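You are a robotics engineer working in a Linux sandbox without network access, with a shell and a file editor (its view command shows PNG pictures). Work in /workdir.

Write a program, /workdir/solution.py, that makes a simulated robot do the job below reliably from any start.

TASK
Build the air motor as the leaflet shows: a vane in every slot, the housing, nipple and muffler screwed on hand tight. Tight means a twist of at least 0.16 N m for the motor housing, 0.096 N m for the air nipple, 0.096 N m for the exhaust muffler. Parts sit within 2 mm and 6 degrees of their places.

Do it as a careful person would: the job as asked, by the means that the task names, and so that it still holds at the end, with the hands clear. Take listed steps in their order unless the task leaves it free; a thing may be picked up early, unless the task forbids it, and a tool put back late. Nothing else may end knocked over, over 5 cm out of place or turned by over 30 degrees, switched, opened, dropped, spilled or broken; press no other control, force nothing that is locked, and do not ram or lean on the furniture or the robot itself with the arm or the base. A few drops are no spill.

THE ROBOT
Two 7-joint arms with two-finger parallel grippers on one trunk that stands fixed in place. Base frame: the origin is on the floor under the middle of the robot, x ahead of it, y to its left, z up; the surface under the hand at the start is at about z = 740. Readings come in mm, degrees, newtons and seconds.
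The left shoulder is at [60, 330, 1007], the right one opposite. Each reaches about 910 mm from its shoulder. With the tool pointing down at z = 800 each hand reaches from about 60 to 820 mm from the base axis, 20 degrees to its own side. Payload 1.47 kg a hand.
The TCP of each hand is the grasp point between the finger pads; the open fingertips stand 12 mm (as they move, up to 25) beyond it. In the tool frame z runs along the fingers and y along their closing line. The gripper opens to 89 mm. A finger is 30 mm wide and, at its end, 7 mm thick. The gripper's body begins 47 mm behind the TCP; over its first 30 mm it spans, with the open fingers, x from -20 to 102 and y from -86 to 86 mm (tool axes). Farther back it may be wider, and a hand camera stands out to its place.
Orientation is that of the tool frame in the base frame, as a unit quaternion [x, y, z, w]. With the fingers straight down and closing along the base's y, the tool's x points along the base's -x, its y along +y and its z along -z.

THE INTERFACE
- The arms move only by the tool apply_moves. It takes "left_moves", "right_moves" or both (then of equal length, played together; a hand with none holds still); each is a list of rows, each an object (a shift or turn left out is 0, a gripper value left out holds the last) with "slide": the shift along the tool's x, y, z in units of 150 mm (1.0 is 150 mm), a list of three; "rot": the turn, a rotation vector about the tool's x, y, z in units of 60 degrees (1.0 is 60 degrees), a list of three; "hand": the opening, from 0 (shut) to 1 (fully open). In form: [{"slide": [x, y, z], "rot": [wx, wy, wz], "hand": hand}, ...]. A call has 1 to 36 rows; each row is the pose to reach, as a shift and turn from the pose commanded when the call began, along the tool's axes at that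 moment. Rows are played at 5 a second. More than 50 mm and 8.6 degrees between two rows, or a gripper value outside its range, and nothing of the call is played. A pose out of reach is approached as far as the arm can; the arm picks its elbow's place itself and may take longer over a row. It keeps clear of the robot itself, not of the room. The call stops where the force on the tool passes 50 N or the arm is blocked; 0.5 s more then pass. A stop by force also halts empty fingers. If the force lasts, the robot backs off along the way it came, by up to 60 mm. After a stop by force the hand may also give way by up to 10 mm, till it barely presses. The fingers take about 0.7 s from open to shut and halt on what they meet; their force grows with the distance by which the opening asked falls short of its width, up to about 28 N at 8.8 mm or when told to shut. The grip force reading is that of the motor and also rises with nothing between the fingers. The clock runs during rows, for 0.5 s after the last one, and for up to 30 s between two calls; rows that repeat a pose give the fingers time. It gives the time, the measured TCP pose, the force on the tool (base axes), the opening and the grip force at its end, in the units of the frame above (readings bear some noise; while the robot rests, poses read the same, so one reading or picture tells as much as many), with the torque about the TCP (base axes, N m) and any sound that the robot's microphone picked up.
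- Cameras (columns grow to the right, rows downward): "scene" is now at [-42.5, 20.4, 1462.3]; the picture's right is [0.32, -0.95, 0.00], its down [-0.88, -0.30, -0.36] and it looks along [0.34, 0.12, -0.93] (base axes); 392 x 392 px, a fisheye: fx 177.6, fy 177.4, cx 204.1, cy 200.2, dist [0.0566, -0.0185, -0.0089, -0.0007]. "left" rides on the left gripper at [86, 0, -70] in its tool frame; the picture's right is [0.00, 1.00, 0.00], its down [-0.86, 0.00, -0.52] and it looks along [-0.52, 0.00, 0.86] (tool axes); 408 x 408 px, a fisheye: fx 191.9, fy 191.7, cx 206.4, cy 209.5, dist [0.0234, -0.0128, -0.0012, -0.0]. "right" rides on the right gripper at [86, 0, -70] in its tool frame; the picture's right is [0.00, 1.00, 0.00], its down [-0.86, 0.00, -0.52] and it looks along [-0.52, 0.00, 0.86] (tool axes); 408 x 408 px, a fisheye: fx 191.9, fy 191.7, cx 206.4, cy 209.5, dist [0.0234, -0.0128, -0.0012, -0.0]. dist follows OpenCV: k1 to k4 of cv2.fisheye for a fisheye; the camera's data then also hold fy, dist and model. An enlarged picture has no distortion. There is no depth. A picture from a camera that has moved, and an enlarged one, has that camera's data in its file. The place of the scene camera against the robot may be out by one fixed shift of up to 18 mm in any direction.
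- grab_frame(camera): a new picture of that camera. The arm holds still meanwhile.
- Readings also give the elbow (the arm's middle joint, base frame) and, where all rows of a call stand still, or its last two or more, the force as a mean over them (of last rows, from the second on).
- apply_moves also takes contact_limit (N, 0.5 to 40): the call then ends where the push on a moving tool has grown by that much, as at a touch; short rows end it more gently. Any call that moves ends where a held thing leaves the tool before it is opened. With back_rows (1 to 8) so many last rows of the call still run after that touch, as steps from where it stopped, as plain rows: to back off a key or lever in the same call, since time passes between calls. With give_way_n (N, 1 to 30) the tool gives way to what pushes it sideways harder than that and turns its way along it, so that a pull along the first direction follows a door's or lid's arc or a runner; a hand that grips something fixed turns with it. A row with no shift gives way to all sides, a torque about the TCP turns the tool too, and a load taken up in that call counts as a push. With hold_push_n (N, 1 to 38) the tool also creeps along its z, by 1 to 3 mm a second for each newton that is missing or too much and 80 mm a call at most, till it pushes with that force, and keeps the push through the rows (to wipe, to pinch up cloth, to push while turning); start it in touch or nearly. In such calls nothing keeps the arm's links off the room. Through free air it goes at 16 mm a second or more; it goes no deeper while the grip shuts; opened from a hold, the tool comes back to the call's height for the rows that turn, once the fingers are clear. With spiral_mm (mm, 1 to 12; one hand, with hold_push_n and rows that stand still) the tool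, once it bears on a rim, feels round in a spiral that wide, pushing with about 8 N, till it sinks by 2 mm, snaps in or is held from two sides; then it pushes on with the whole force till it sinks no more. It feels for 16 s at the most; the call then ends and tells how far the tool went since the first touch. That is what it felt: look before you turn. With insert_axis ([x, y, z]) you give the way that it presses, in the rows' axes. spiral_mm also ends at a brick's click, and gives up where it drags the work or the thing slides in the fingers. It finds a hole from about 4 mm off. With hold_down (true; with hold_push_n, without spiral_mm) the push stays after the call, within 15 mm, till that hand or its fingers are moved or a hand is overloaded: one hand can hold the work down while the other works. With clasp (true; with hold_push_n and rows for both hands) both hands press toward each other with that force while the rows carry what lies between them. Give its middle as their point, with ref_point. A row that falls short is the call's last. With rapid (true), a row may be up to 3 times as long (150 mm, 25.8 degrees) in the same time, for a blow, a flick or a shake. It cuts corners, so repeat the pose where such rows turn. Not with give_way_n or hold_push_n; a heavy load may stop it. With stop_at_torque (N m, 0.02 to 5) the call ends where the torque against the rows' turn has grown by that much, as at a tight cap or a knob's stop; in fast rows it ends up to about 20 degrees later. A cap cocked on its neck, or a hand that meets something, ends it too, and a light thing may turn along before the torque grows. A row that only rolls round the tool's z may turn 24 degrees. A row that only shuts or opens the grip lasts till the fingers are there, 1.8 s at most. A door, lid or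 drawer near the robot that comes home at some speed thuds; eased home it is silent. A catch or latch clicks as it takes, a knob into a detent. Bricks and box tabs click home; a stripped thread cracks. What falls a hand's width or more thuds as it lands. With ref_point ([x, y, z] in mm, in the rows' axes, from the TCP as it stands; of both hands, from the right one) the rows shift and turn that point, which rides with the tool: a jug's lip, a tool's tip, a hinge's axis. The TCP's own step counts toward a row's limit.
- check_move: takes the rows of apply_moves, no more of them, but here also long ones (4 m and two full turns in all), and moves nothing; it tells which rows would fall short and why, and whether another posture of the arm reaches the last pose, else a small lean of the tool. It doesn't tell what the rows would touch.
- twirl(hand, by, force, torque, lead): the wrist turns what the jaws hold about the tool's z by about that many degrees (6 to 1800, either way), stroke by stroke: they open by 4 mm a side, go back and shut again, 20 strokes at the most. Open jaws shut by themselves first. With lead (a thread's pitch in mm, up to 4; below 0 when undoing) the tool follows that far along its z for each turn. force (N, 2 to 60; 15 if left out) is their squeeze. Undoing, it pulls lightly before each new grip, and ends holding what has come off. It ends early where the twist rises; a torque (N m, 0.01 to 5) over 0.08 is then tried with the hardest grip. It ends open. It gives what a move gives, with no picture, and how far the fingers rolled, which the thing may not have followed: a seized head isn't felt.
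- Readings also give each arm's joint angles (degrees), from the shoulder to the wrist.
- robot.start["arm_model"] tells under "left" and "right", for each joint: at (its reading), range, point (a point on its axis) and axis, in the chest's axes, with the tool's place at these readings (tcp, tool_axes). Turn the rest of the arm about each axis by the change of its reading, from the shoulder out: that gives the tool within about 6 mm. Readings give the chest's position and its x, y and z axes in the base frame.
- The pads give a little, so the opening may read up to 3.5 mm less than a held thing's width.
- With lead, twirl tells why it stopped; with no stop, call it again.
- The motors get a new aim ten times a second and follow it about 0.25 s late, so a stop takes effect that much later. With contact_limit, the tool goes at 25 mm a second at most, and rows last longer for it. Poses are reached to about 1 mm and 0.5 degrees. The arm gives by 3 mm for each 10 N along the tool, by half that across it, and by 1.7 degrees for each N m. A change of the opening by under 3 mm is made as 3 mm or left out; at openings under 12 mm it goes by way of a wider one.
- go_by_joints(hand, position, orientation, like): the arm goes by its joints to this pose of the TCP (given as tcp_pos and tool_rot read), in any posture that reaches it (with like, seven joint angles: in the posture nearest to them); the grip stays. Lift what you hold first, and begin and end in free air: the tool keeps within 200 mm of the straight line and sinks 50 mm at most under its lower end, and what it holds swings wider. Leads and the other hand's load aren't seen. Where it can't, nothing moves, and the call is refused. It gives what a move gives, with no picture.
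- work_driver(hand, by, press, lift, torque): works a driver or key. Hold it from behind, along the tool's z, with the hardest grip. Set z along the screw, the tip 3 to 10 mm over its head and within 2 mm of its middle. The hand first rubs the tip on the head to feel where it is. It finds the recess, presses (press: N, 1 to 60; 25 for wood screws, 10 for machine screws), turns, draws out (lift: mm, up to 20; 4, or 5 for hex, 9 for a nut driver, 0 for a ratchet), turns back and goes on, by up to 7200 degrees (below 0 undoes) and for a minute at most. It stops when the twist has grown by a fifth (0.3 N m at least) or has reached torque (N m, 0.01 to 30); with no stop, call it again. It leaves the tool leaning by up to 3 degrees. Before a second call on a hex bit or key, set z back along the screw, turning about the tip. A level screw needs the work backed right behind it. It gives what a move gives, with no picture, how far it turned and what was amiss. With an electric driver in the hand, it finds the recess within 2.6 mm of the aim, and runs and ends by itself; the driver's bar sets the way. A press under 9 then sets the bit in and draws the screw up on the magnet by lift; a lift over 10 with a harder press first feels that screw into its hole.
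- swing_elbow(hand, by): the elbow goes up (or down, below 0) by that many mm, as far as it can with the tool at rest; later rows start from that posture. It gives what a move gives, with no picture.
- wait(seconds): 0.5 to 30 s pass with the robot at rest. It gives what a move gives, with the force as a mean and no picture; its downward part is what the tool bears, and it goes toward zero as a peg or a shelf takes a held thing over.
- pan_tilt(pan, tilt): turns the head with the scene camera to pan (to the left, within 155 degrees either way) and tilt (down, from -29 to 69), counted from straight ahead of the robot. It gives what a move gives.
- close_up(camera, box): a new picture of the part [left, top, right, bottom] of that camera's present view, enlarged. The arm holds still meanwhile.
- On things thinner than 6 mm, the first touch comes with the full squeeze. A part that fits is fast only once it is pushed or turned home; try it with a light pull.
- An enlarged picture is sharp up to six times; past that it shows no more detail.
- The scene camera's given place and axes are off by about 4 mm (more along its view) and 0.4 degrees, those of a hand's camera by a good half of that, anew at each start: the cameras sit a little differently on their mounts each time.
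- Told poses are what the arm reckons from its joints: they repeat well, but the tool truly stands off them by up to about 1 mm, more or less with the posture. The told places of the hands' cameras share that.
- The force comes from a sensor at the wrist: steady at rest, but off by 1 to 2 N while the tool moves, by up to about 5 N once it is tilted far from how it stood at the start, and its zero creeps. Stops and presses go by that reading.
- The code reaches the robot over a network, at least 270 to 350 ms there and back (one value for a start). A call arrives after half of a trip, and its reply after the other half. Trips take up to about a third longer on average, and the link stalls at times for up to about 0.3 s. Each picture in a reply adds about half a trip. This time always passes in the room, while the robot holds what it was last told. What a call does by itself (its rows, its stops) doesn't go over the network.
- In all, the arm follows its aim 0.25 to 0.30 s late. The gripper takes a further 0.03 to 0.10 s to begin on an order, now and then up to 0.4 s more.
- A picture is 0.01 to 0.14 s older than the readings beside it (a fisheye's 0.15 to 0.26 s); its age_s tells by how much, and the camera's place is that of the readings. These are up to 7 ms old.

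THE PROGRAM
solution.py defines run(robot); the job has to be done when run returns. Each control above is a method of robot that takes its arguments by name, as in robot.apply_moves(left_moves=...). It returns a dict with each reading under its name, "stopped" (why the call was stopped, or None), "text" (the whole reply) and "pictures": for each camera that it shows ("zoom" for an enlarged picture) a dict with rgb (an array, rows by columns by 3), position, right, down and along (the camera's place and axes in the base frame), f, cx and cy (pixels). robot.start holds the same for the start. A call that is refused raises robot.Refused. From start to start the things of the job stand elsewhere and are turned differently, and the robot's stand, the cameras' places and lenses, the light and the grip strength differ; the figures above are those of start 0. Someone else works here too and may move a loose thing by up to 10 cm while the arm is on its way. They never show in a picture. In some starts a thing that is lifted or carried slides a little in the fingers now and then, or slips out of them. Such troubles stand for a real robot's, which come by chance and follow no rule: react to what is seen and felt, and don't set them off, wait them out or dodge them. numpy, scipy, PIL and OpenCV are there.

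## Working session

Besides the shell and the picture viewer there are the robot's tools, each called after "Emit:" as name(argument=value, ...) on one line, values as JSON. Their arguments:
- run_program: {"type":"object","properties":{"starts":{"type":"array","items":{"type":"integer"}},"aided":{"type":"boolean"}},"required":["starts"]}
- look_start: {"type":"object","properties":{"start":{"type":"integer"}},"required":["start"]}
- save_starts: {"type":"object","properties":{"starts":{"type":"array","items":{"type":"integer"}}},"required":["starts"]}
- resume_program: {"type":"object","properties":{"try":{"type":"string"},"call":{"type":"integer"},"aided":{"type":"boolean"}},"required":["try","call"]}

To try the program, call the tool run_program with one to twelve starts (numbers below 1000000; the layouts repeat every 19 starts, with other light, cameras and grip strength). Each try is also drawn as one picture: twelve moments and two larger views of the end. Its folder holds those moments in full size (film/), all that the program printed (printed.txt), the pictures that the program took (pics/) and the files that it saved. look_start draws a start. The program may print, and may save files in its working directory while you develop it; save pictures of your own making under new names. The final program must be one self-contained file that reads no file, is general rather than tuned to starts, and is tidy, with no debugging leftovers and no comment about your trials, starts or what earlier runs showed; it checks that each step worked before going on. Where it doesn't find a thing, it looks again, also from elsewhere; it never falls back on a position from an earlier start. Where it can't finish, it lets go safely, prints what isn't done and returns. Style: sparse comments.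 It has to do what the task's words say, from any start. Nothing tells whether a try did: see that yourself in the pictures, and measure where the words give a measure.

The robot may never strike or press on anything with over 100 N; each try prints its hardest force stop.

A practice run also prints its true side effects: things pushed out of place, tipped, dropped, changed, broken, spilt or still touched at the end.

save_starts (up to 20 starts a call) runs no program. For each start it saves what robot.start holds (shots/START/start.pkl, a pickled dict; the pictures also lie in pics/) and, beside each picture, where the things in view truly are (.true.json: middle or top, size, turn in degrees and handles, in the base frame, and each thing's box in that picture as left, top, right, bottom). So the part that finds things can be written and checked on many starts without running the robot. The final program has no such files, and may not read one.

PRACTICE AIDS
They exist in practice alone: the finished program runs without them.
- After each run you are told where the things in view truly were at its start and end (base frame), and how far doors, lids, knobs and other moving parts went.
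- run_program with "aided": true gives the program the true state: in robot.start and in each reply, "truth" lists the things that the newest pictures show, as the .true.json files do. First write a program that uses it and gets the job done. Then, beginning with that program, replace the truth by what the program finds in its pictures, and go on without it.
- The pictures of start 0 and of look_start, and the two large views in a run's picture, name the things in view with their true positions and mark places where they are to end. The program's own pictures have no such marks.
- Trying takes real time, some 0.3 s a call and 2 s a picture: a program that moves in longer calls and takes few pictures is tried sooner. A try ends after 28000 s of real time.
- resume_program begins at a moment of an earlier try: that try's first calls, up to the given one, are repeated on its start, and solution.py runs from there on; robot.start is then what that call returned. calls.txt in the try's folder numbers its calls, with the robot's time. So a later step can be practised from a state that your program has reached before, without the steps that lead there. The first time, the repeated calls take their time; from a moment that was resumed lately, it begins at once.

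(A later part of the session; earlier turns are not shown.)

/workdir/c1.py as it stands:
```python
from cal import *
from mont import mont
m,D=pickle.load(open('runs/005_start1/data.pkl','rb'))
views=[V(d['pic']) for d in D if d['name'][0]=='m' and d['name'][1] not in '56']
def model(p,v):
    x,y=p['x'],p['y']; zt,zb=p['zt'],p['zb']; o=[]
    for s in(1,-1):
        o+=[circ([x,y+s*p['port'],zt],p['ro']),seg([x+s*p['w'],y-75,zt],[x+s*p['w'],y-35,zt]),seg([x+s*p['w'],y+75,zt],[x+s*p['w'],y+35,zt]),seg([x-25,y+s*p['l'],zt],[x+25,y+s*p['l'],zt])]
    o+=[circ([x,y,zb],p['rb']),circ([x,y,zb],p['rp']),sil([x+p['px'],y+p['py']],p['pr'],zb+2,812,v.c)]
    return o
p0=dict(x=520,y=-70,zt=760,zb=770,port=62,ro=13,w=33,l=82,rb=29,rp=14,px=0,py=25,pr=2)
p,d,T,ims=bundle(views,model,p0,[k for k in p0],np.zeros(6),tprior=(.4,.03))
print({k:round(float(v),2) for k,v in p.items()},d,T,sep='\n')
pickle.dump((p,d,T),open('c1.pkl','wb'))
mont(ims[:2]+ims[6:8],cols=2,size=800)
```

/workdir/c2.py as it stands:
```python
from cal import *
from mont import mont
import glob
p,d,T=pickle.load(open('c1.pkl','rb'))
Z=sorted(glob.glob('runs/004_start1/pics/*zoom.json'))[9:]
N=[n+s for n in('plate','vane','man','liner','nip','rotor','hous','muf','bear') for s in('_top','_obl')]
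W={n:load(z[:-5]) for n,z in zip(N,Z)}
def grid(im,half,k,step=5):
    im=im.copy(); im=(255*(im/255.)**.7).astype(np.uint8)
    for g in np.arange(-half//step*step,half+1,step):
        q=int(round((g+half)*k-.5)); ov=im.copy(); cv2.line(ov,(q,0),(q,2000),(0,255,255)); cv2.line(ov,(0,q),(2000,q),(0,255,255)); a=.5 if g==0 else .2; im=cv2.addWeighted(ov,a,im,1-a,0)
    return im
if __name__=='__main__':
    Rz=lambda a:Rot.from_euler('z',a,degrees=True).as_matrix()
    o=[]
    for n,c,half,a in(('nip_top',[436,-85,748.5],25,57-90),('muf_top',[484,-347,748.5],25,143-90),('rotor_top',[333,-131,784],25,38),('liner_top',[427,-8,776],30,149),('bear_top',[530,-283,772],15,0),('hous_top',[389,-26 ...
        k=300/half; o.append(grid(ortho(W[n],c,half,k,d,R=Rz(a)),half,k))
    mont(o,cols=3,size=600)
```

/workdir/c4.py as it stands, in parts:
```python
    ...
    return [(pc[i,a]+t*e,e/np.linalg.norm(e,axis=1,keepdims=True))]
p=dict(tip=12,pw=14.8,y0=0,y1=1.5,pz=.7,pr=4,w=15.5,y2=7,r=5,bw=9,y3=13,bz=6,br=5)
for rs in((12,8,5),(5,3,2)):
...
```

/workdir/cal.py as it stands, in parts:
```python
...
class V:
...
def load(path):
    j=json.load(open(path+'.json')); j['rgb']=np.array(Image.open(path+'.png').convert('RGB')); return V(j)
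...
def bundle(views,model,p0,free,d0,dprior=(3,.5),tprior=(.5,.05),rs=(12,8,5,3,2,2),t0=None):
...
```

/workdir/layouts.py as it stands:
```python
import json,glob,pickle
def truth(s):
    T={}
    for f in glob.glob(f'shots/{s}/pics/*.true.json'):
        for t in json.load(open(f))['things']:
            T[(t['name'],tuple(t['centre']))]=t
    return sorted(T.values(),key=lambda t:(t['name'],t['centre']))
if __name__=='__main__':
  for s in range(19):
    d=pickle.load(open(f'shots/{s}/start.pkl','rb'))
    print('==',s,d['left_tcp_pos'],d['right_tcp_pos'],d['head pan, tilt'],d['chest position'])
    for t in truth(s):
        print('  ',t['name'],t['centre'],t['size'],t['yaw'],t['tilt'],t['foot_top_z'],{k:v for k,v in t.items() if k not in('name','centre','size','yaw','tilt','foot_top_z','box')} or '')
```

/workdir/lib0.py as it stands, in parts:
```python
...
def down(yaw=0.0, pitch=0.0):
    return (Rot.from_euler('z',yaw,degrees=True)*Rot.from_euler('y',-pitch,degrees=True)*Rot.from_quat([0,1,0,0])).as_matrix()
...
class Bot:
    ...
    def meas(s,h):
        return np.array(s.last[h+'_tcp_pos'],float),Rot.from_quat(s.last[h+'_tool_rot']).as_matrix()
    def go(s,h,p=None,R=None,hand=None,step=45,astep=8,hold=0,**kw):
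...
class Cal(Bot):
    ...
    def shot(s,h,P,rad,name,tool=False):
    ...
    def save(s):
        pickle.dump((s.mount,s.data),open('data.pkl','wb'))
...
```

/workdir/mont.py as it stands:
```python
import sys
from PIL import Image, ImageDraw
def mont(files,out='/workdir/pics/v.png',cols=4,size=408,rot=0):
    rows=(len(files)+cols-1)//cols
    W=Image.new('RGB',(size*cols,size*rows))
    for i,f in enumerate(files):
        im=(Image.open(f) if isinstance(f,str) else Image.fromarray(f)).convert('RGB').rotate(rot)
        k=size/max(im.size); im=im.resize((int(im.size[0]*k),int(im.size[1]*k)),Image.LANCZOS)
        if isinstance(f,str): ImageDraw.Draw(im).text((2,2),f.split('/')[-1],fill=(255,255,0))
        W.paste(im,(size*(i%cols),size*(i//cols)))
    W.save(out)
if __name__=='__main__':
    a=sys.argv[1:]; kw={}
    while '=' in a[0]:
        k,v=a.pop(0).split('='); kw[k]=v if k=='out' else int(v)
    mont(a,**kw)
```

View /workdir/pics/v.png

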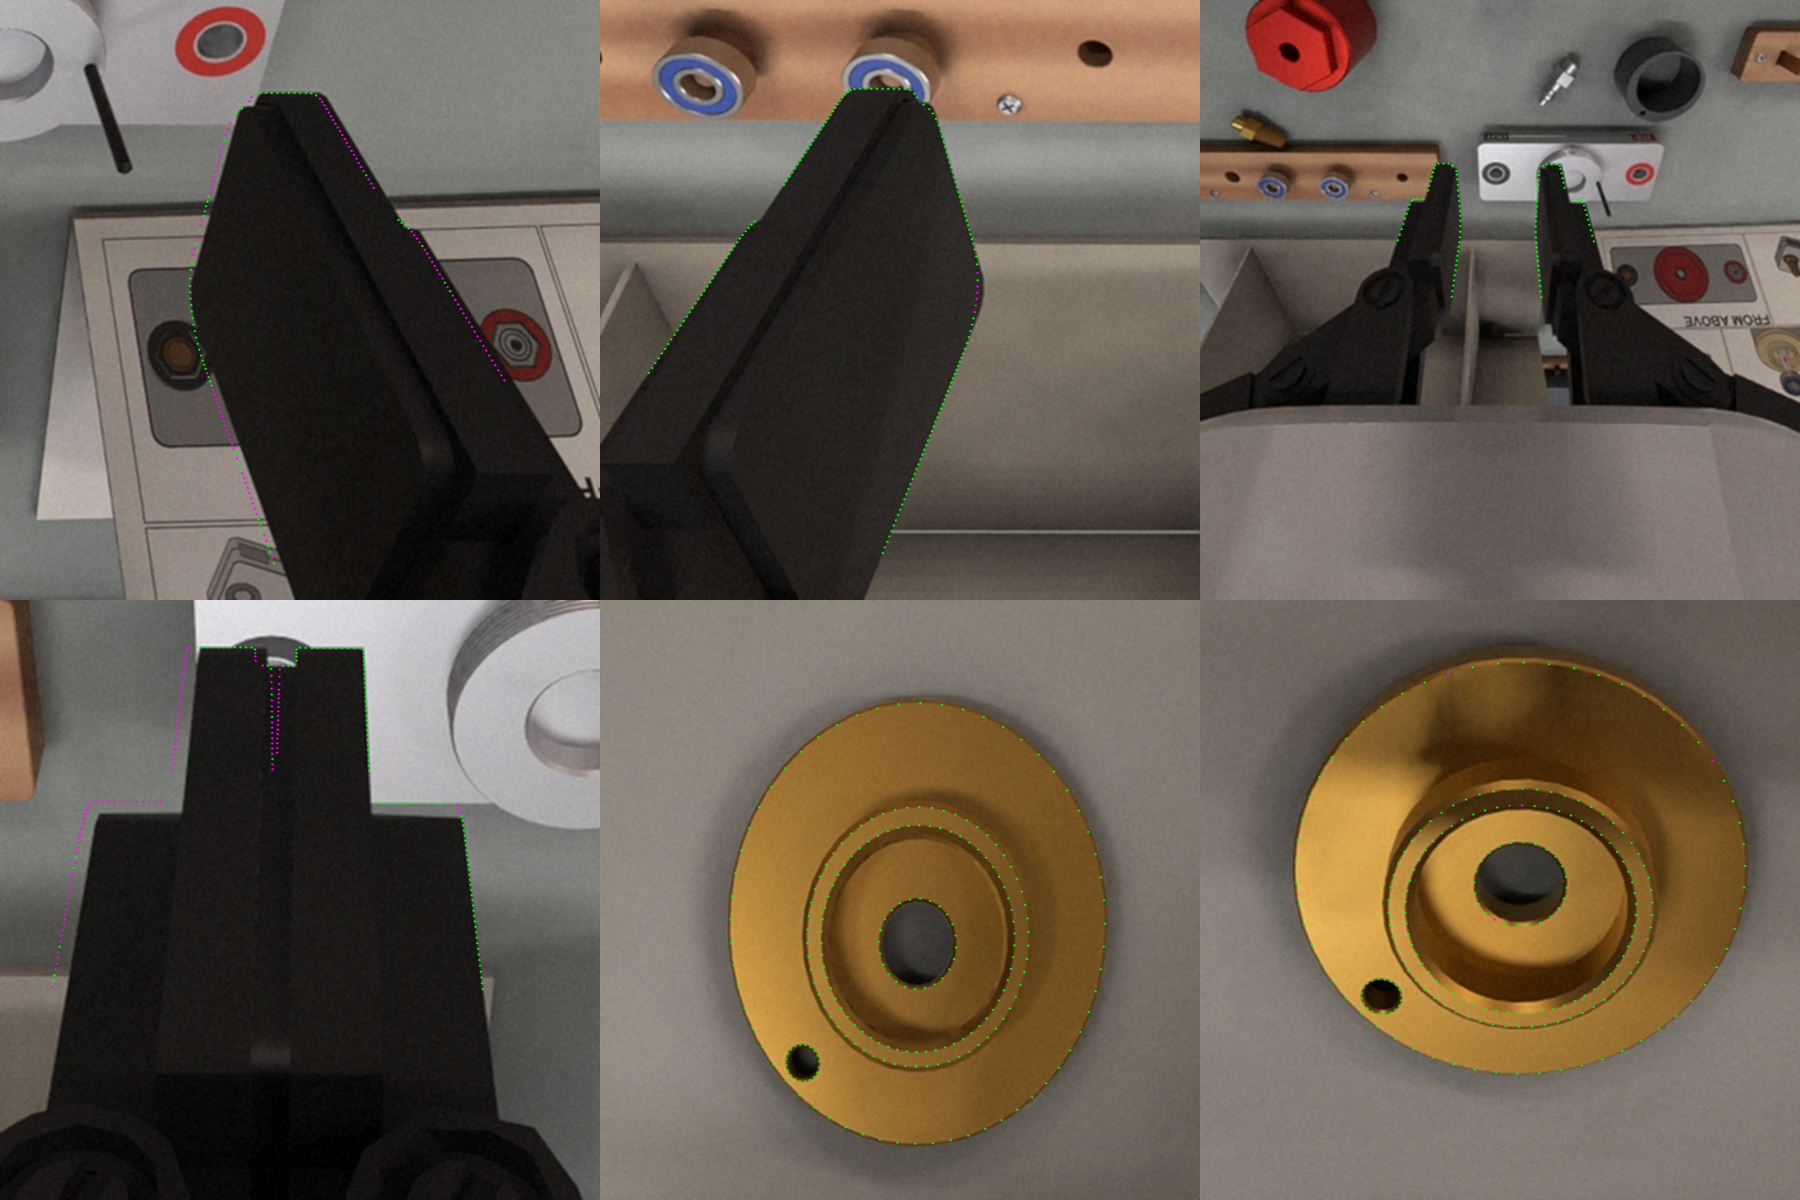

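```bash
cd /workdir; python3 - <<'E'
s=open('c4.py').read()
s=s[:s.index("p=dict(tip=12")]+'''
p=dict(tip=12.5,pw=14.8,y0=0,y1=1.5,pz=1,pr=4,w=16,y2=6.3,r=5,bw=8,y3=13,bz=6,br=5)
d=d+[-.4,0,0,0,0,0]; d0=d.copy()
for rs in((8,5),(5,3,2),(3,2,2)):
    for v in views: v.__dict__.pop('sel',0)
    p,d,T,ims=bundle(views,model,p,[k for k in p if k not in('tip','br')],d,dprior=(1,.1),tprior=(.02,.002),rs=rs)
    print({k:round(float(v),2) for k,v in p.items()},d)
print('true mount',Mp+MR@d[:3],(Rot.from_matrix(MR)*Rot.from_rotvec(d[3:],degrees=True)).as_matrix().T.round(4).tolist())
mont([ims[1],ims[2],ims[6]],cols=3,size=600)
'''
open('c5.py','w').write(s)
E
python3 c5.py
```

```text
[ 85.84   0.22 -69.59] [0.26 0.29 0.19] [0.06 0.07 0.04] start [ 86.2    0.03 -69.4 ]
true mount [ 85.21   2.34 -69.12] [[0.0067, 1.0, 0.0006], [-0.8544, 0.006, -0.5196], [-0.5196, 0.003, 0.8544]]
{'tip': 12.5, 'pw': 14.84, 'y0': 0.26, 'y1': 1.11, 'pz': -0.31, 'pr': 3.09, 'w': 17.76, 'y2': 5.93, 'r': 4.86, 'bw': 9.82, 'y3': 12.78, 'bz': 7.9, 'br': 5.0} [ 1.61 -0.29  0.89 -0.11  0.09 -0.25]
{'tip': 12.5, 'pw': 14.84, 'y0': 0.05, 'y1': 1.11, 'pz': -0.31, 'pr': 3.33, 'w': 17.25, 'y2': 5.93, 'r': 4.29, 'bw': 9.3, 'y3': 12.79, 'bz': 7.43, 'br': 5.0} [ 1.57  0.04  1.44 -0.04  0.1  -0.27]
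{'tip': 12.5, 'pw': 14.78, 'y0': 0.24, 'y1': 1.09, 'pz': -0.7, 'pr': 2.96, 'w': 17.71, 'y2': 5.93, 'r': 4.27, 'bw': 9.75, 'y3': 12.79, 'bz': 7.41, 'br': 5.0} [ 1.59 -0.27  1.2   0.    0.1  -0.25]
true mount [ 85.46   1.81 -68.42] [[0.0066, 1.0, -0.0003], [-0.8558, 0.0055, -0.5173], [-0.5173, 0.0037, 0.8558]]
```

View /workdir/pics/v.png

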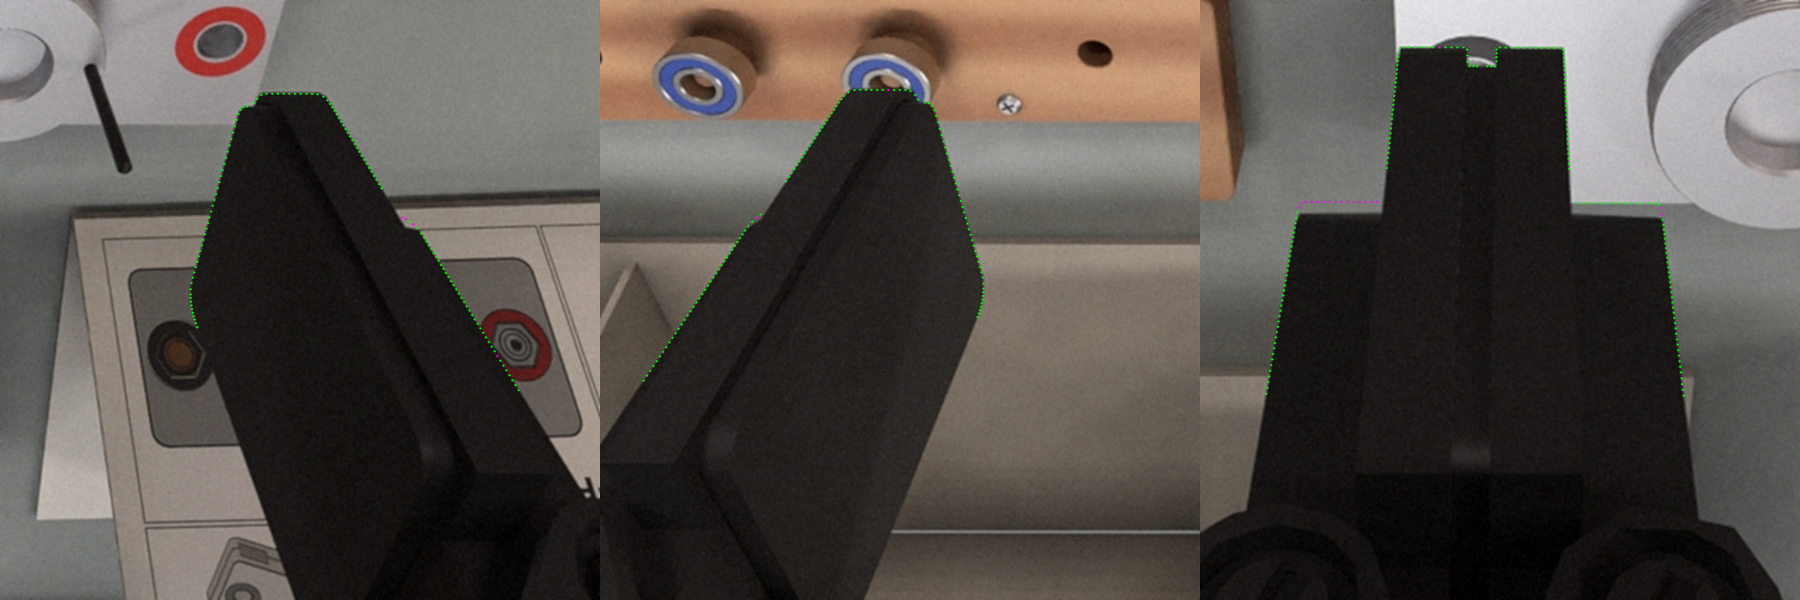

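```bash
cd /workdir; cat > solution.py <<'E'
import sys,time; sys.path.insert(0,'/workdir')
from lib0 import *
def run(robot):
    b=Cal(robot)
    M=np.array([520,-70,770.])
    b.go('left',[330,300,950],down(0,0))
    R=down(0,0)
    P=np.array([520,-70,860.])
    b.go('right',P,R,hold=0)
    b.shot('right',M,85,'a0'); b.data[-1]['cmd']=P.copy()
    b.go('right',P,R,hold=3)
    b.shot('right',M,85,'a1'); b.data[-1]['cmd']=P.copy()
    for k,dv in enumerate(([.2,0,0],[.2,0,0],[0,.3,0],[-.3,0,0],[0,-.5,0],[1,1,0],[-1,0,0],[0,0,-20],[0,0,20],[0,.2,0])):
        P=P+dv; b.go('right',P,R,hold=1)
        b.shot('right',M,85,f'b{k}'); b.data[-1]['cmd']=P.copy()
    b.save()
    t=time.time()
    r=robot.check_move(right_moves=[{'slide':[0,0,0.1]},{'slide':[-1,0,0.1],'rot':[0,0,1]},{'slide':[-2,0,0.1],'rot':[0,0,1]},{'slide':[0,0,0.1],'rot':[0,0,4]},{'slide':[0,0,0.1],'rot':[0,0,5.5]}])
    print(r,time.time()-t)
    r=robot.check_move(right_moves=[{'slide':[0,0,0.1]},{'slide':[0,0,0.1],'rot':[0,0,4]}]); print(r)
    for op in (0,0.3,0.7):
        b.go('right',[400,-400,850],R,hand=op,hold=3)
        b.go('right',[400,-400,772],R)
        r=b.go('right',[400,-400,750],R,step=2,contact_limit=3)
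        print(op,r['right_opening'],r['right_tcp_pos'],r['right_ft_force'],r['stopped'],r['t'])
        r=robot.wait(seconds=0.5); b.last=r; print(r['right_tcp_pos'],r['right_ft_force'])
    print(r['text'])
    b.go('right',[400,-400,850],R,hand=0,hold=3)
    for y,z in((-30,760),(-70,765),(-92,773)):
        b.go('right',[520 if y!=-92 else 520,y+(10 if y==-30 else 0),850],R)
        b.go('right',[520,y+(10 if y==-30 else 0),z+35],R) if y!=-70 else b.go('right',[520,y,805],R)
        r=b.go('right',b.cmd['right'][0]-[0,0,16],R,step=1,contact_limit=3)
        print(y,r['right_tcp_pos'],r['right_ft_force'],r['stopped'])
        b.go('right',b.cmd['right'][0]*[1,1,0]+[0,0,850],R)
    # light sideways touch on the manifold's edge
    b.go('right',[510,-170,850],R); b.go('right',[510,-170,775],R)
    r=b.go('right',[510,-154,775],R,step=1,contact_limit=10)
    print(r['right_tcp_pos'],r['right_ft_force'],r['stopped'])
    b.go('right',[510,-170,775],R);b.go('right',[510,-170,900],R)
    b.shot('right',M,85,'end')
E
```

```text
(no output)
```

Emit:
run_program(starts=[1])

```text
start 1: the program ran to its end; ended at 87 s after 58 calls; force stops 0; side effects: none; picture: runs/006_start1/film.png
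truly, at the start (base frame, mm): motor bearing middle [530.0, -283.0, 768.0], turned -90.0 degrees; motor bearing middle [530.0, -339.0, 768.0], turned -90.0 degrees; cylinder liner middle [427.0, -8.0, 758.0], turned 149.0 degrees; slotted rotor middle [333.0, -131.0, 780.0], turned 38.0 degrees; rotor vane middle [410.0, 265.0, 762.0], turned 0.0 degrees; rotor vane middle [410.0, 229.0, 762.0], turned 0.0 degrees; rotor vane middle [410.0, 193.0, 762.0], turned 0.0 degrees; rotor vane middle [410.0, 157.0, 762.0], turned 0.0 degrees; rotor vane middle [410.0, 121.0, 762.0], turned 0.0 degrees; rotor vane middle [410.0, 85.0, 762.0], turned 0.0 degrees; end plate middle [531.0, 238.0, 747.0], turned 132.0 degrees; motor housing middle [389.0, -261.0, 774.0], turned -3.0 degrees; air nipple middle [436.0, -85.0, 748.0], turned 57.0 degrees; exhaust muffler middle [484.0, -347.0, 748.0], turned 143.0 degrees; motor leaflet middle [699.0, 182.0, 873.0], turned -87.0 degrees; motor manifold middle [520.0, -70.0, 777.0], turned -90.0 degrees
truly, at the end (base frame, mm): motor bearing middle [530.0, -283.0, 768.0], turned -90.0 degrees; motor bearing middle [530.0, -339.0, 768.0], turned -90.0 degrees; cylinder liner middle [427.0, -8.0, 758.0], turned 149.0 degrees; slotted rotor middle [333.0, -131.0, 780.0], turned 38.0 degrees; rotor vane middle [410.0, 265.0, 762.0], turned 0.0 degrees; rotor vane middle [410.0, 229.0, 762.0], turned 0.0 degrees; rotor vane middle [410.0, 193.0, 762.0], turned 0.0 degrees; rotor vane middle [410.0, 157.0, 762.0], turned 0.0 degrees; rotor vane middle [410.0, 121.0, 762.0], turned 0.0 degrees; rotor vane middle [410.0, 85.0, 762.0], turned 0.0 degrees; end plate middle [531.0, 238.0, 747.0], turned 132.0 degrees; motor housing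 middle [389.0, -261.0, 774.0], turned -3.0 degrees; air nipple middle [436.0, -85.0, 748.0], turned 57.0 degrees; exhaust muffler middle [484.0, -347.0, 748.0], turned 143.0 degrees; motor manifold middle [520.0, -60.0, 777.0], turned -91.0 degrees; fuse leaflet middle [726.0, -290.0, 873.0], turned 90.0 degrees
 hand): the force on the tool changed by as much as was asked; the commanded pose now lies on the row's line, as far along as the tool got [ 400. -400.  750.] [ 400.1 -399.6  760.6]
0.7 62.1 [400.1, -399.6, 760.6] [0.2, 0.0, 0.4] stopped in row 8 (right hand): the force on the tool changed by as much as was asked; the commanded pose now lies on the row's line, as far along as the tool got 48.6
[400.0, -399.5, 760.6] [0.2, -0.1, 0.3]
t: 50.0
left_tcp_pos: [329.5, 299.9, 949.9]
left_tool_rot: [0.001, 1.0, 0.001, 0.0]
left_ft_force: [0.3, 0.3, 0.2]
left_mean force: [0.02, 0.24, 0.25]
left_ft_torque: [-0.05, 0.06, 0.0]
left_opening: 89.0
left_grasp_force: 0.0
left_joint angles: [18.3, -40.9, -10.4, 154.0, -7.5, 66.6, -166.7]
left_elbow: [-82.0, 387.1, 1261.8]
right_tcp_pos: [400.0, -399.5, 760.6]
right_tool_rot: [0.0, 1.0, 0.0, 0.0]
right_ft_force: [0.2, -0.1, 0.3]
right_mean force: [0.27, -0.09, 0.25]
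right_ft_torque: [0.01, 0.0, 0.0]
right_opening: 62.1
right_grasp_force: 0.3
right_joint angles: [79.6, -41.6, -98.7, 148.7, -65.2, 46.2, -145.7]
right_elbow: [75.0, -537.1, 1221.1]
chest position: [-0.1, 0.1, 1007.0]
chest axes: [[1.0, 0.0, 0.0], [0.0, 1.0, 0.0], [0.0, 0.0, 1.0]]
head pan, tilt: [-16.1, 55.1]
STOP stopped in row 10 (right hand): the force on the tool changed by as much as was asked; the commanded pose now lies on the row's line, as far along as the tool got [520. -20. 779.] [519.9 -19.6 786.8]
-30 [519.9, -19.6, 786.8] [0.1, 0.4, 0.3] stopped in row 10 (right hand): the force on the tool changed by as much as was asked; the commanded pose now lies on the row's line, as far along as the tool got
STOP stopped in row 9 (right hand): the force on the tool changed by as much as was asked; the commanded pose now lies on the row's line, as far along as the tool got [520. -70. 789.] [520.3 -70.9 798.2]
-70 [520.3, -70.9, 798.2] [0.2, 0.0, 0.4] stopped in row 9 (right hand): the force on the tool changed by as much as was asked; the commanded pose now lies on the row's line, as far along as the tool got
STOP stopped in row 13 (right hand): the force on the tool changed by as much as was asked; the commanded pose now lies on the row's line, as far along as the tool got [520. -92. 792.] [520.3 -92.1 798.3]
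-92 [520.3, -92.1, 798.3] [-0.2, -0.2, 0.2] stopped in row 13 (right hand): the force on the tool changed by as much as was asked; the commanded pose now lies on the row's line, as far along as the tool got
[509.4, -154.8, 775.4] [-0.6, -2.7, 1.5] None
```

```bash
cd /workdir; cat > c6.py <<'E'
from cal import *
p,d,T=pickle.load(open('c1.pkl','rb'))
exec(open('c1.py').read().split('def model')[1].split('p0=')[0].join(['def model','']))
m,D=pickle.load(open('runs/006_start1/data.pkl','rb'))
o=[]
for x in D:
    v=V(x['pic'])
    q,dd,T,ims=bundle([v],model,p,[],d,dprior=(.001,.0001),tprior=(3,.0001),rs=(5,3,2,2))
    o.append((x['cmd'],np.array(x['read']['right_tcp_pos']),v.c,v.c+T[0,:3]))
    print(x['name'],'cmd',o[-1][0]-o[0][0],'tcp',o[-1][1]-o[0][1],'cam',o[-1][2]-o[0][2],'vis',o[-1][3]-o[0][3],x['read']['right_tool_rot'],x['pic']['along'])
E
python3 c6.py
```

```text
a0 cmd [0. 0. 0.] tcp [0. 0. 0.] cam [0. 0. 0.] vis [0. 0. 0.] [0.001, 1.0, -0.001, -0.002] [ 0.52  0.   -0.86]
a1 cmd [0. 0. 0.] tcp [ 0.2 -0.2 -0.7] cam [-0.2 -0.1 -0.2] vis [ 0.59 -0.2  -0.53] [0.001, 1.0, 0.0, 0.0] [ 0.52  0.   -0.86]
b0 cmd [0.2 0.  0. ] tcp [ 0.2 -0.2 -0.7] cam [-0.2 -0.1 -0.2] vis [ 0.58 -0.19 -0.53] [0.001, 1.0, 0.0, 0.0] [ 0.52  0.   -0.86]
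b1 cmd [0.4 0.  0. ] tcp [ 0.1 -0.2 -0.7] cam [-0.2 -0.1 -0.2] vis [ 0.58 -0.19 -0.52] [0.001, 1.0, 0.0, 0.0] [ 0.52  0.   -0.86]
b2 cmd [0.4 0.3 0. ] tcp [ 0.2 -0.2 -0.7] cam [-0.2 -0.1 -0.2] vis [ 0.58 -0.19 -0.53] [0.001, 1.0, 0.0, 0.0] [ 0.52  0.   -0.86]
b3 cmd [0.1 0.3 0. ] tcp [ 0.2 -0.2 -0.7] cam [-0.2 -0.1 -0.2] vis [ 0.58 -0.19 -0.53] [0.001, 1.0, 0.0, 0.0] [ 0.52  0.   -0.86]
b4 cmd [ 0.1 -0.2  0. ] tcp [ 0.2 -0.2 -0.7] cam [-0.2 -0.1 -0.2] vis [ 0.58 -0.2  -0.53] [0.001, 1.0, 0.0, 0.0] [ 0.52  0.   -0.86]
b5 cmd [1.1 0.8 0. ] tcp [1.4 0.4 0.2] cam [1.  0.4 0.8] vis [1.82 0.48 0.46] [0.001, 1.0, 0.0, 0.0] [ 0.52  0.   -0.86]
b6 cmd [0.1 0.8 0. ] tcp [0.5 0.7 0.2] cam [0.2 0.8 0.8] vis [0.88 0.67 0.48] [0.001, 1.0, 0.0, 0.0] [ 0.52  0.   -0.86]
b7 cmd [  0.1   0.8 -20. ] tcp [  0.1   1.2 -20.3] cam [ -0.3   1.3 -19.8] vis [  0.64   1.11 -20.18] [0.001, 1.0, 0.0, 0.0] [ 0.52  0.   -0.86]
b8 cmd [0.1 0.8 0. ] tcp [ 0.   0.5 -0.5] cam [-0.2  0.5 -0.1] vis [ 0.51  0.66 -0.3 ] [0.001, 1.0, 0.0, 0.0] [ 0.52  0.   -0.86]
b9 cmd [0.1 1.  0. ] tcp [-0.1  0.6 -0.5] cam [-0.2  0.5 -0.1] vis [ 0.55  0.65 -0.27] [0.001, 1.0, 0.0, 0.0] [ 0.52  0.   -0.86]
```

```bash
cd /workdir; head -12 runs/006_start1/printed.txt | cut -c1-1200
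```

```text
{'stopped': None, 'text': 'right hand would fall short: row 3, 4, 5 (row 3: joint 1 at its end (1 is at the shoulder); short by 114.0 mm and 0.0 degrees; another posture of the arm reaches the last pose)', 'right hand would fall short': 'row 3, 4, 5 (row 3: joint 1 at its end (1 is at the shoulder); short by 114.0 mm and 0.0 degrees; another posture of the arm reaches the last pose)', 'pictures': {}} 0.7721052169799805
{'stopped': None, 'text': 'every row is in reach', 'every row is in reach': '', 'pictures': {}}
STOP stopped in row 6 (right hand): the force on the tool changed by as much as was asked; the commanded pose now lies on the row's line, as far along as the tool got [ 400. -400.  750.] [ 400.2 -399.8  764.4]
0 0.0 [400.2, -399.8, 764.4] [0.3, 0.1, 0.1] stopped in row 6 (right hand): the force on the tool changed by as much as was asked; the commanded pose now lies on the row's line, as far along as the tool got 34.9
[400.1, -399.8, 764.4] [0.2, 0.0, 0.1]
STOP stopped in row 5 (right hand): the force on the tool changed by as much as was asked; the commanded pose now lies on the row's line, as far along as the tool got [ 400. -400.  750.] [ 399.5 -400.   764.9]
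0.3 26.9 [399.5, -400.0, 764.9] [-0.1, 0.1, 0.1] stopped in row 5 (right hand): the force on the tool changed by as much as was asked; the commanded pose now lies on the row's line, as far along as the tool got 41.5
[399.5, -399.9, 764.9] [-0.2, 0.1, 0.1]
STOP stopped in row 8 (right hand): the force on the tool changed by as much as was asked; the commanded pose now lies on the row's line, as far along as the tool got [ 400. -400.  750.] [ 400.1 -399.6  760.6]
0.7 62.1 [400.1, -399.6, 760.6] [0.2, 0.0, 0.4] stopped in row 8 (right hand): the force on the tool changed by as much as was asked; the commanded pose now lies on the row's line, as far along as the tool got 48.6
[400.0, -399.5, 760.6] [0.2, -0.1, 0.3]
t: 50.0
```

```bash
cd /workdir; sed -i 's/p=dict(tip=12.5,pw=14.8,y0=0,y1=1.5,pz=1,pr=4,w=16,y2=6.3,r=5,bw=8,y3=13,bz=6,br=5)/p=dict(tip=12.2,pw=15,y0=0,y1=1.1,pz=1.1,pr=3.5,w=16,y2=5.93,r=4.5,bw=8,y3=12.8,bz=8.2,br=5)/; s/not in(.tip.,.br.)/not in("tip","br","w","pw","bw")/; s/d=d+\[-.4,0,0,0,0,0\]/d=d+[-.5,.4,-.8,0,0,0]/' c5.py; python3 c5.py; mkdir -p src; cat > src/a_geom.py <<'E'
"""Builds the air motor with two arms, guided by edge models of the parts in the hand cameras."""
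import math
from itertools import product

import cv2
import numpy as np
from scipy.spatial.transform import Rotation

inv = np.linalg.inv
norm = np.linalg.norm
X, Y, Z = np.eye(3)


class Trouble(Exception):
    """A step did not work and may be tried again."""


# ---------------------------------------------------------------- poses (4 x 4, mm and degrees)

def pose(p=(0, 0, 0), R=np.eye(3)):
    T = np.eye(4)
    T[:3, :3], T[:3, 3] = R, p
    return T


def shift(x=0.0, y=0.0, z=0.0):
    return pose((x, y, z))


def turn(vector):
    return pose(R=cv2.Rodrigues(np.radians(np.asarray(vector, float)))[0])


def turn_of(T):
    return Rotation.from_matrix(T[:3, :3]).as_rotvec(degrees=True)


def apply(T, points):
    return np.asarray(points, float) @ T[:3, :3].T + T[:3, 3]


def unit(v):
    return v / (norm(v, axis=-1, keepdims=True) + 1e-12)


def angle(a, b):
    return math.degrees(math.acos(np.clip(unit(a) @ unit(b), -1, 1)))


def heading(v):
    return math.degrees(math.atan2(v[1], v[0]))


def wrap(degrees, period=360):
    return (degrees + period / 2) % period - period / 2


def aim(yaw=0.0, pitch=0.0):
    """Tool turned downward; at yaw 0 the camera is on the -x side and pitch leans the fingers to +x."""
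    return turn(Z * yaw) @ turn(Y * (180 - pitch))
E
cat > kin.py <<'E'
exec(open('/workdir/src/a_geom.py').read())
class Chain:
    def __init__(s,start,side):
        m=start['arm_model'][side]
        chest=pose(start['chest position'],np.array(start['chest axes']).T)
        s.at=np.array(m['at']); s.range=np.array(m['range'])
        s.points=apply(chest,m['point']); s.axes=unit(np.array(m['axis'])@chest[:3,:3].T)
        s.tool=chest@pose(m['tcp'],np.array(m['tool_axes']).T)
    def forward(s,q):
        T=np.eye(4); P=[];A=[]
        for p,a,d in zip(s.points,s.axes,q-s.at):
            P.append(apply(T,p)); A.append(T[:3,:3]@a)
            S=turn(a*d); S[:3,3]=p-S[:3,:3]@p; T=T@S
        return T@s.tool,np.array(P),np.array(A)
    def solve(s,goal,q,n=40):
        q=np.array(q,float)
        for _ in range(n):
            T,P,A=s.forward(q)
            e=np.r_[(goal[:3,3]-T[:3,3])/300,np.radians(turn_of(goal@inv(T)))]
            if norm(e)<1e-3: return q
            J=np.c_[np.cross(A,T[:3,3]-P)/300,A].T
            dq=np.degrees(J.T@np.linalg.solve(J@J.T+1e-3*np.eye(6),e)); q+=dq*min(1,25/abs(dq).max())
E
python3 - <<'E'
exec(open('/workdir/kin.py').read())
import pickle
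np.set_printoptions(precision=1,suppress=True,linewidth=200)
for st in range(19):
    d=pickle.load(open(f'shots/{st}/start.pkl','rb')); print(st,d['left_joint angles'],d['right_joint angles'])
for side,sg in(('left',1),('right',-1)):
    c=Chain(d,side)
    for p in ([400,330*sg,1000],[520,-70*sg,820],[700,0,820]):
        q=c.solve(pose(p)@aim(0),[0,10,0,110,0,90,-150]); print(side,p,q)
E
```

```text
[ 85.84   0.22 -69.59] [0.26 0.29 0.19] [0.06 0.07 0.04] start [ 86.2    0.03 -69.4 ]
true mount [ 85.21   2.34 -69.12] [[0.0067, 1.0, 0.0006], [-0.8544, 0.006, -0.5196], [-0.5196, 0.003, 0.8544]]
{'tip': 12.2, 'pw': 15.0, 'y0': -0.45, 'y1': 1.12, 'pz': 1.33, 'pr': 4.44, 'w': 16.0, 'y2': 5.93, 'r': 5.45, 'bw': 8.0, 'y3': 12.8, 'bz': 9.4, 'br': 5.0} [ 1.68  1.58  1.25 -0.1   0.04 -0.25]
{'tip': 12.2, 'pw': 15.0, 'y0': -0.45, 'y1': 1.11, 'pz': 0.67, 'pr': 4.05, 'w': 16.0, 'y2': 5.93, 'r': 4.45, 'bw': 8.0, 'y3': 12.8, 'bz': 8.68, 'br': 5.0} [ 1.69  1.38  1.78 -0.02  0.04 -0.25]
{'tip': 12.2, 'pw': 15.0, 'y0': -0.45, 'y1': 1.11, 'pz': 0.67, 'pr': 4.09, 'w': 16.0, 'y2': 5.93, 'r': 4.42, 'bw': 8.0, 'y3': 12.8, 'bz': 8.67, 'br': 5.0} [ 1.69  1.46  1.75  0.03  0.04 -0.25]
true mount [ 83.69   1.91 -68.84] [[0.0059, 1.0, 0.0005], [-0.856, 0.0053, -0.5169], [-0.5169, 0.0026, 0.856]]
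0 [48.5, -9.8, -19.7, 116.4, -3.4, 72.9, -149.9] [84.7, -25.2, -50.3, 117.6, -19.5, 79.7, -139.1]
1 [27.2, -6.0, 2.2, 114.4, 0.2, 71.6, -150.7] [88.2, -47.8, -53.9, 123.8, -36.8, 89.3, -134.0]
2 [38.7, -19.2, -15.4, 122.9, -5.2, 75.6, -154.7] [78.0, -35.0, -44.1, 119.9, -23.6, 87.0, -139.2]
3 [61.4, -26.1, -23.2, 120.6, -9.9, 83.7, -138.3] [77.2, -37.8, -42.8, 119.3, -24.6, 90.3, -139.2]
4 [47.4, -38.1, -26.2, 125.4, -15.8, 89.7, -153.7] [30.1, -5.5, -0.6, 116.8, -0.1, 68.7, -150.4]
5 [57.4, -42.9, -32.0, 125.6, -21.1, 92.6, -148.1] [30.6, -5.8, -0.8, 112.8, -0.1, 73.0, -150.2]
6 [76.7, -23.1, -54.0, 121.3, -19.3, 73.7, -149.4] [79.6, -32.4, -44.8, 116.9, -22.4, 87.5, -139.4]
7 [-57.2, -25.9, 49.0, 124.8, 20.2, 73.8, 162.9] [51.3, -9.6, -21.7, 111.2, -3.8, 77.7, -149.5]
8 [39.9, -9.5, -12.6, 122.3, -2.3, 66.9, -151.6] [79.5, -20.6, -66.6, 119.3, -20.1, 70.3, -158.6]
9 [32.0, -6.2, -2.6, 115.7, -0.3, 70.4, -150.6] [74.2, -43.8, -40.1, 121.7, -26.7, 94.0, -139.1]
10 [61.5, -29.1, -23.6, 121.5, -11.2, 85.6, -138.6] [84.1, -25.3, -49.2, 115.3, -19.1, 82.3, -139.5]
11 [87.3, -31.0, -63.9, 121.1, -28.6, 75.6, -145.2] [73.8, -9.0, -53.6, 119.0, -7.9, 66.6, -156.4]
12 [28.8, -3.6, 2.5, 106.8, 0.2, 76.8, -148.8] [66.7, -33.0, -48.3, 127.4, -24.6, 77.3, -150.7]
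13 [37.4, -23.5, -16.7, 128.1, -6.8, 74.6, -156.1] [82.9, -22.4, -50.0, 119.8, -17.5, 75.7, -140.5]
14 [84.6, -34.6, -49.4, 121.3, -25.6, 83.6, -136.3] [31.8, -5.8, -2.4, 116.1, -0.2, 69.7, -150.4]
15 [75.4, -14.7, -49.7, 117.9, -11.6, 72.1, -149.7] [84.4, -24.8, -49.2, 114.4, -18.7, 82.7, -139.7]
16 [39.4, -15.8, -14.5, 120.9, -4.1, 74.4, -153.5] [79.2, -32.8, -44.6, 116.8, -22.3, 88.0, -139.5]
17 [44.2, -17.9, -7.5, 117.5, -2.3, 80.1, -142.6] [23.9, -3.8, -8.3, 117.6, -0.6, 66.1, -164.0]
18 [34.3, -13.3, -15.2, 127.4, -3.8, 65.4, -159.0] [-38.5, 7.7, -3.4, 100.6, 0.4, 71.8, 138.0]
left [400, 330, 1000] [   1.3  -26.6   -1.2  136.8   -0.5   69.8 -179.5]
left [520, -70, 820] [  28.2   37.    16.    91.3  -11.9   53.3 -131.7]
left [700, 0, 820] [  24.5   69.5    9.3   32.5   -8.9   78.3 -150.4]
right [400, -330, 1000] [   1.3  -26.6   -1.1  136.8   -0.5   69.8 -179.5]
right [520, 70, 820] [  28.2   37.1   16.    91.2  -11.9   53.4 -131.8]
right [700, 0, 820] [  24.6   69.9    9.3   31.8   -8.9   78.7 -150.4]
```

```bash
cd /workdir; cat > solution.py <<'E'
import sys,time; sys.path.insert(0,'/workdir')
from lib0 import *
exec(open('/workdir/kin.py').read())
def run(robot):
    b=Cal(robot)
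    M=np.array([520,-70,770.])
    C={}
    for h,sg in(('left',1),('right',-1)):
        c=C[h]=Chain(robot.start,h)
        T=pose([330,400*sg,1000])@aim(90*sg)
        q=c.solve(T,[0,10,0,110,0,90,-90]); print(q)
        b.last=robot.go_by_joints(hand=h,position=T[:3,3].tolist(),orientation=Rotation.from_matrix(T[:3,:3]).as_quat().tolist(),like=q.tolist())
        b.cmd[h]=b.meas(h); print(b.last['t'],b.last[h+'_joint angles'],b.last[h+'_tcp_pos'])
    def log(h):
        T=pose(*b.meas(h)[:1],R=b.meas(h)[1]); q=C[h].solve(T,[0,10,0,110,0,90,b.last[h+'_joint angles'][6]])
        print(h,b.last[h+'_tcp_pos'],b.last[h+'_joint angles'],None if q is None else q.round(),b.last[h+'_elbow'],(C[h].forward(np.array(b.last[h+'_joint angles']))[0][:3,3]-T[:3,3]).round(1))
    for h,sg in(('right',-1),('left',1)):
        b.go(h,[420,150*sg,900],down(90*sg)); log(h)
        b.shot(h,[0,45,5],25,h+'_fp',tool=True); b.shot(h,[0,-45,5],25,h+'_fm',tool=True)
        b.go(h,[500,-70,880],down(90*sg),hand=0.0,hold=3); log(h)
        b.shot(h,[0,0,15],20,h+'_f0',tool=True)
        b.go(h,hand=1,hold=3)
        for k,(yaw,pitch) in enumerate(((0,0),(0,-20),(45,0),(90,20),(90,0),(90,-30),(135,0),(180,0),(225,0),(270,0))):
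            b.go(h,[500,-70,880],down(yaw*sg,pitch),hold=3); log(h)
            b.shot(h,M,95,f'{h}_m{k}')
        b.go(h,[500,-70,900],down(135*sg))
        for p in([600,100*sg,900],[450,450*sg,800],[330,0,900],[330,400*sg,1000]):
            if p[0]==330 and p[1]==0: b.go(h,[450,450*sg,900])
            b.go(h,p); log(h)
    b.go('right',[480,-600,950],down(-270+360*1,35)) if False else None
    b.go('right',[450,-520,950],down(-135)); b.go('right',[540,-600,930],down(-270),hold=2); log('right')
    b.shot('right',[700,-350,870],260,'leafside')
    b.save()
E
```

```text
(no output)
```

Emit:
run_program(starts=[1])

```text
start 1: the program ran to its end; ended at 139 s after 69 calls; force stops 0; side effects: none; picture: runs/007_start1/film.png
truly, at the start (base frame, mm): motor bearing middle [530.0, -283.0, 768.0], turned -90.0 degrees; motor bearing middle [530.0, -339.0, 768.0], turned -90.0 degrees; cylinder liner middle [427.0, -8.0, 758.0], turned 149.0 degrees; slotted rotor middle [333.0, -131.0, 780.0], turned 38.0 degrees; rotor vane middle [410.0, 265.0, 762.0], turned 0.0 degrees; rotor vane middle [410.0, 229.0, 762.0], turned 0.0 degrees; rotor vane middle [410.0, 193.0, 762.0], turned 0.0 degrees; rotor vane middle [410.0, 157.0, 762.0], turned 0.0 degrees; rotor vane middle [410.0, 121.0, 762.0], turned 0.0 degrees; rotor vane middle [410.0, 85.0, 762.0], turned 0.0 degrees; end plate middle [531.0, 238.0, 747.0], turned 132.0 degrees; motor housing middle [389.0, -261.0, 774.0], turned -3.0 degrees; air nipple middle [436.0, -85.0, 748.0], turned 57.0 degrees; exhaust muffler middle [484.0, -347.0, 748.0], turned 143.0 degrees; motor leaflet middle [699.0, 182.0, 873.0], turned -87.0 degrees; motor manifold middle [520.0, -70.0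, 777.0], turned -90.0 degrees
truly, at the end (base frame, mm): motor bearing middle [530.0, -283.0, 768.0], turned -90.0 degrees; motor bearing middle [530.0, -339.0, 768.0], turned -90.0 degrees; cylinder liner middle [427.0, -8.0, 758.0], turned 149.0 degrees; slotted rotor middle [333.0, -131.0, 780.0], turned 38.0 degrees; rotor vane middle [410.0, 265.0, 762.0], turned 0.0 degrees; rotor vane middle [410.0, 229.0, 762.0], turned 0.0 degrees; end plate middle [531.0, 238.0, 747.0], turned 132.0 degrees; motor housing middle [389.0, -261.0, 774.0], turned -3.0 degrees; air nipple middle [436.0, -85.0, 748.0], turned 57.0 degrees; exhaust muffler middle [484.0, -347.0, 748.0], turned 143.0 degrees; filter lid middle [395.0, 600.0, 754.0], turned -90.0 degrees; oil dipstick middle [535.0, 582.0, 785.0], turned -90.0 degrees; acorn nut middle [465.0, 635.0, 750.0], turned -90.0 degrees; filter element middle [395.0, 680.0, 751.0], turned -90.0 degrees; fuse leaflet middle [726.0, -290.0, 873.0], turned 90.0 degrees; acorn nut middle [465.0, 685.0, 750.0], turned -90.0 degrees
0.3] [9.5, -8.1, 16.7, 137.1, 3.0, 50.4, -65.7] [ 13.  -8.  13. 137.   2.  50. -65.] [66.1, 314.0, 1303.8] [0.5 0.  0.5]
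left [500.7, -70.0, 880.7] [24.8, 30.1, 21.6, 92.8, -12.7, 59.3, -39.8] [ 25.  30.  21.  93. -12.  59. -40.] [224.1, 232.9, 1236.0] [-0.4 -0.2 -0. ]
left [500.5, -70.5, 880.5] [12.5, 34.0, 37.6, 92.3, -22.9, 61.4, -123.8] [  25.   30.   21.   93.  -12.   59. -130.] [247.1, 255.9, 1227.0] [-0.6 -0.1 -0.6]
left [500.6, -70.9, 880.4] [14.8, 49.2, 38.4, 67.6, -14.2, 85.4, -131.4] [  26.   45.   19.   68.   -1.   84. -139.] [292.0, 235.1, 1166.9] [-0.4  0.3 -0.8]
left [500.4, -70.7, 880.6] [19.2, 31.6, 28.8, 92.5, -17.2, 60.1, -82.1] [ 25.  30.  21.  93. -12.  59. -85.] [234.1, 243.2, 1232.1] [-0.  -0.  -0.2]
left [500.6, -70.5, 880.8] [38.1, 43.1, 15.1, 69.4, -22.9, 85.3, -34.2] [ 35.  44.  21.  69. -27.  86. -32.] [238.4, 173.0, 1186.0] [-0.5 -0.2 -0.5]
left [500.5, -70.6, 880.8] [25.4, 30.1, 20.9, 92.7, -12.4, 59.3, -40.0] [ 25.  30.  21.  93. -12.  59. -40.] [223.1, 232.0, 1235.8] [ 0.   0.2 -0.5]
left [500.7, -70.6, 880.8] [1.6, 24.2, 38.2, 114.4, 18.8, 29.5, -70.4] [ 18.  21.  20. 113.  32.  32. -79.] [217.2, 292.9, 1257.0] [ 0.1  0.3 -0. ]
left [500.7, -70.4, 881.1] [32.1, 29.0, 12.6, 92.9, -7.6, 58.7, 2.1] [ 25.  30.  21.  93. -12.  59.   5.] [212.0, 221.1, 1238.1] [-0.2  0.  -0.4]
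left [500.6, -71.0, 880.4] [38.2, 28.8, 5.2, 92.5, -3.4, 58.8, 44.3] [ 26.  30.  21.  92. -12.  60.  50.] [203.9, 211.0, 1238.0] [ 0.1 -0.3  0.4]
left [500.0, -71.0, 880.4] [44.3, 28.6, -2.2, 92.8, 0.7, 58.5, 86.8] [ 26.  30.  20.  93. -12.  59.  95.] [194.8, 201.1, 1238.8] [ 0.1 -0.2 -0. ]
left [500.8, -70.7, 880.0] [50.2, 29.1, -9.6, 92.3, 5.1, 59.1, 129.2] [ 26.  30.  20.  92. -12.  60. 140.] [187.1, 191.1, 1238.0] [ 0.  -0.4  1.1]
left [600.8, 98.9, 901.7] [15.8, 25.9, 8.9, 93.7, -4.4, 60.4, -19.2] [ 14.  26.  11.  94.  -5.  60. -19.] [226.1, 274.9, 1248.0] [-0.3 -0.5 -0.1]
left [451.1, 450.0, 800.8] [-11.3, 5.7, -5.8, 141.5, 1.7, 32.5, -63.6] [ -9.   6.  -8. 142.   2.  32. -64.] [138.9, 351.0, 1293.1] [0.4 0.2 0.5]
left [330.8, 0.2, 899.8] [15.5, -3.9, 35.0, 132.3, 2.4, 50.9, 3.9] [ 23.  -4.  28. 132.   2.  51.   4.] [73.9, 295.1, 1301.9] [-0.4 -0.4 -0. ]
left [331.2, 399.0, 1000.2] [-2.3, -40.5, -9.4, 145.7, -6.4, 74.4, -52.8] [ -6. -40.  -6. 146.  -4.  74. -55.] [-91.0, 332.9, 1263.1] [-0.3  0.  -0.6]
right [539.2, -600.0, 930.6] [-6.0, 18.8, -26.6, 101.1, 9.5, 62.4, 54.2] [-16.  18. -15. 101.   5.  62.  57.] [196.1, -368.0, 1269.0] [-0.1  0.5  0.2]
```

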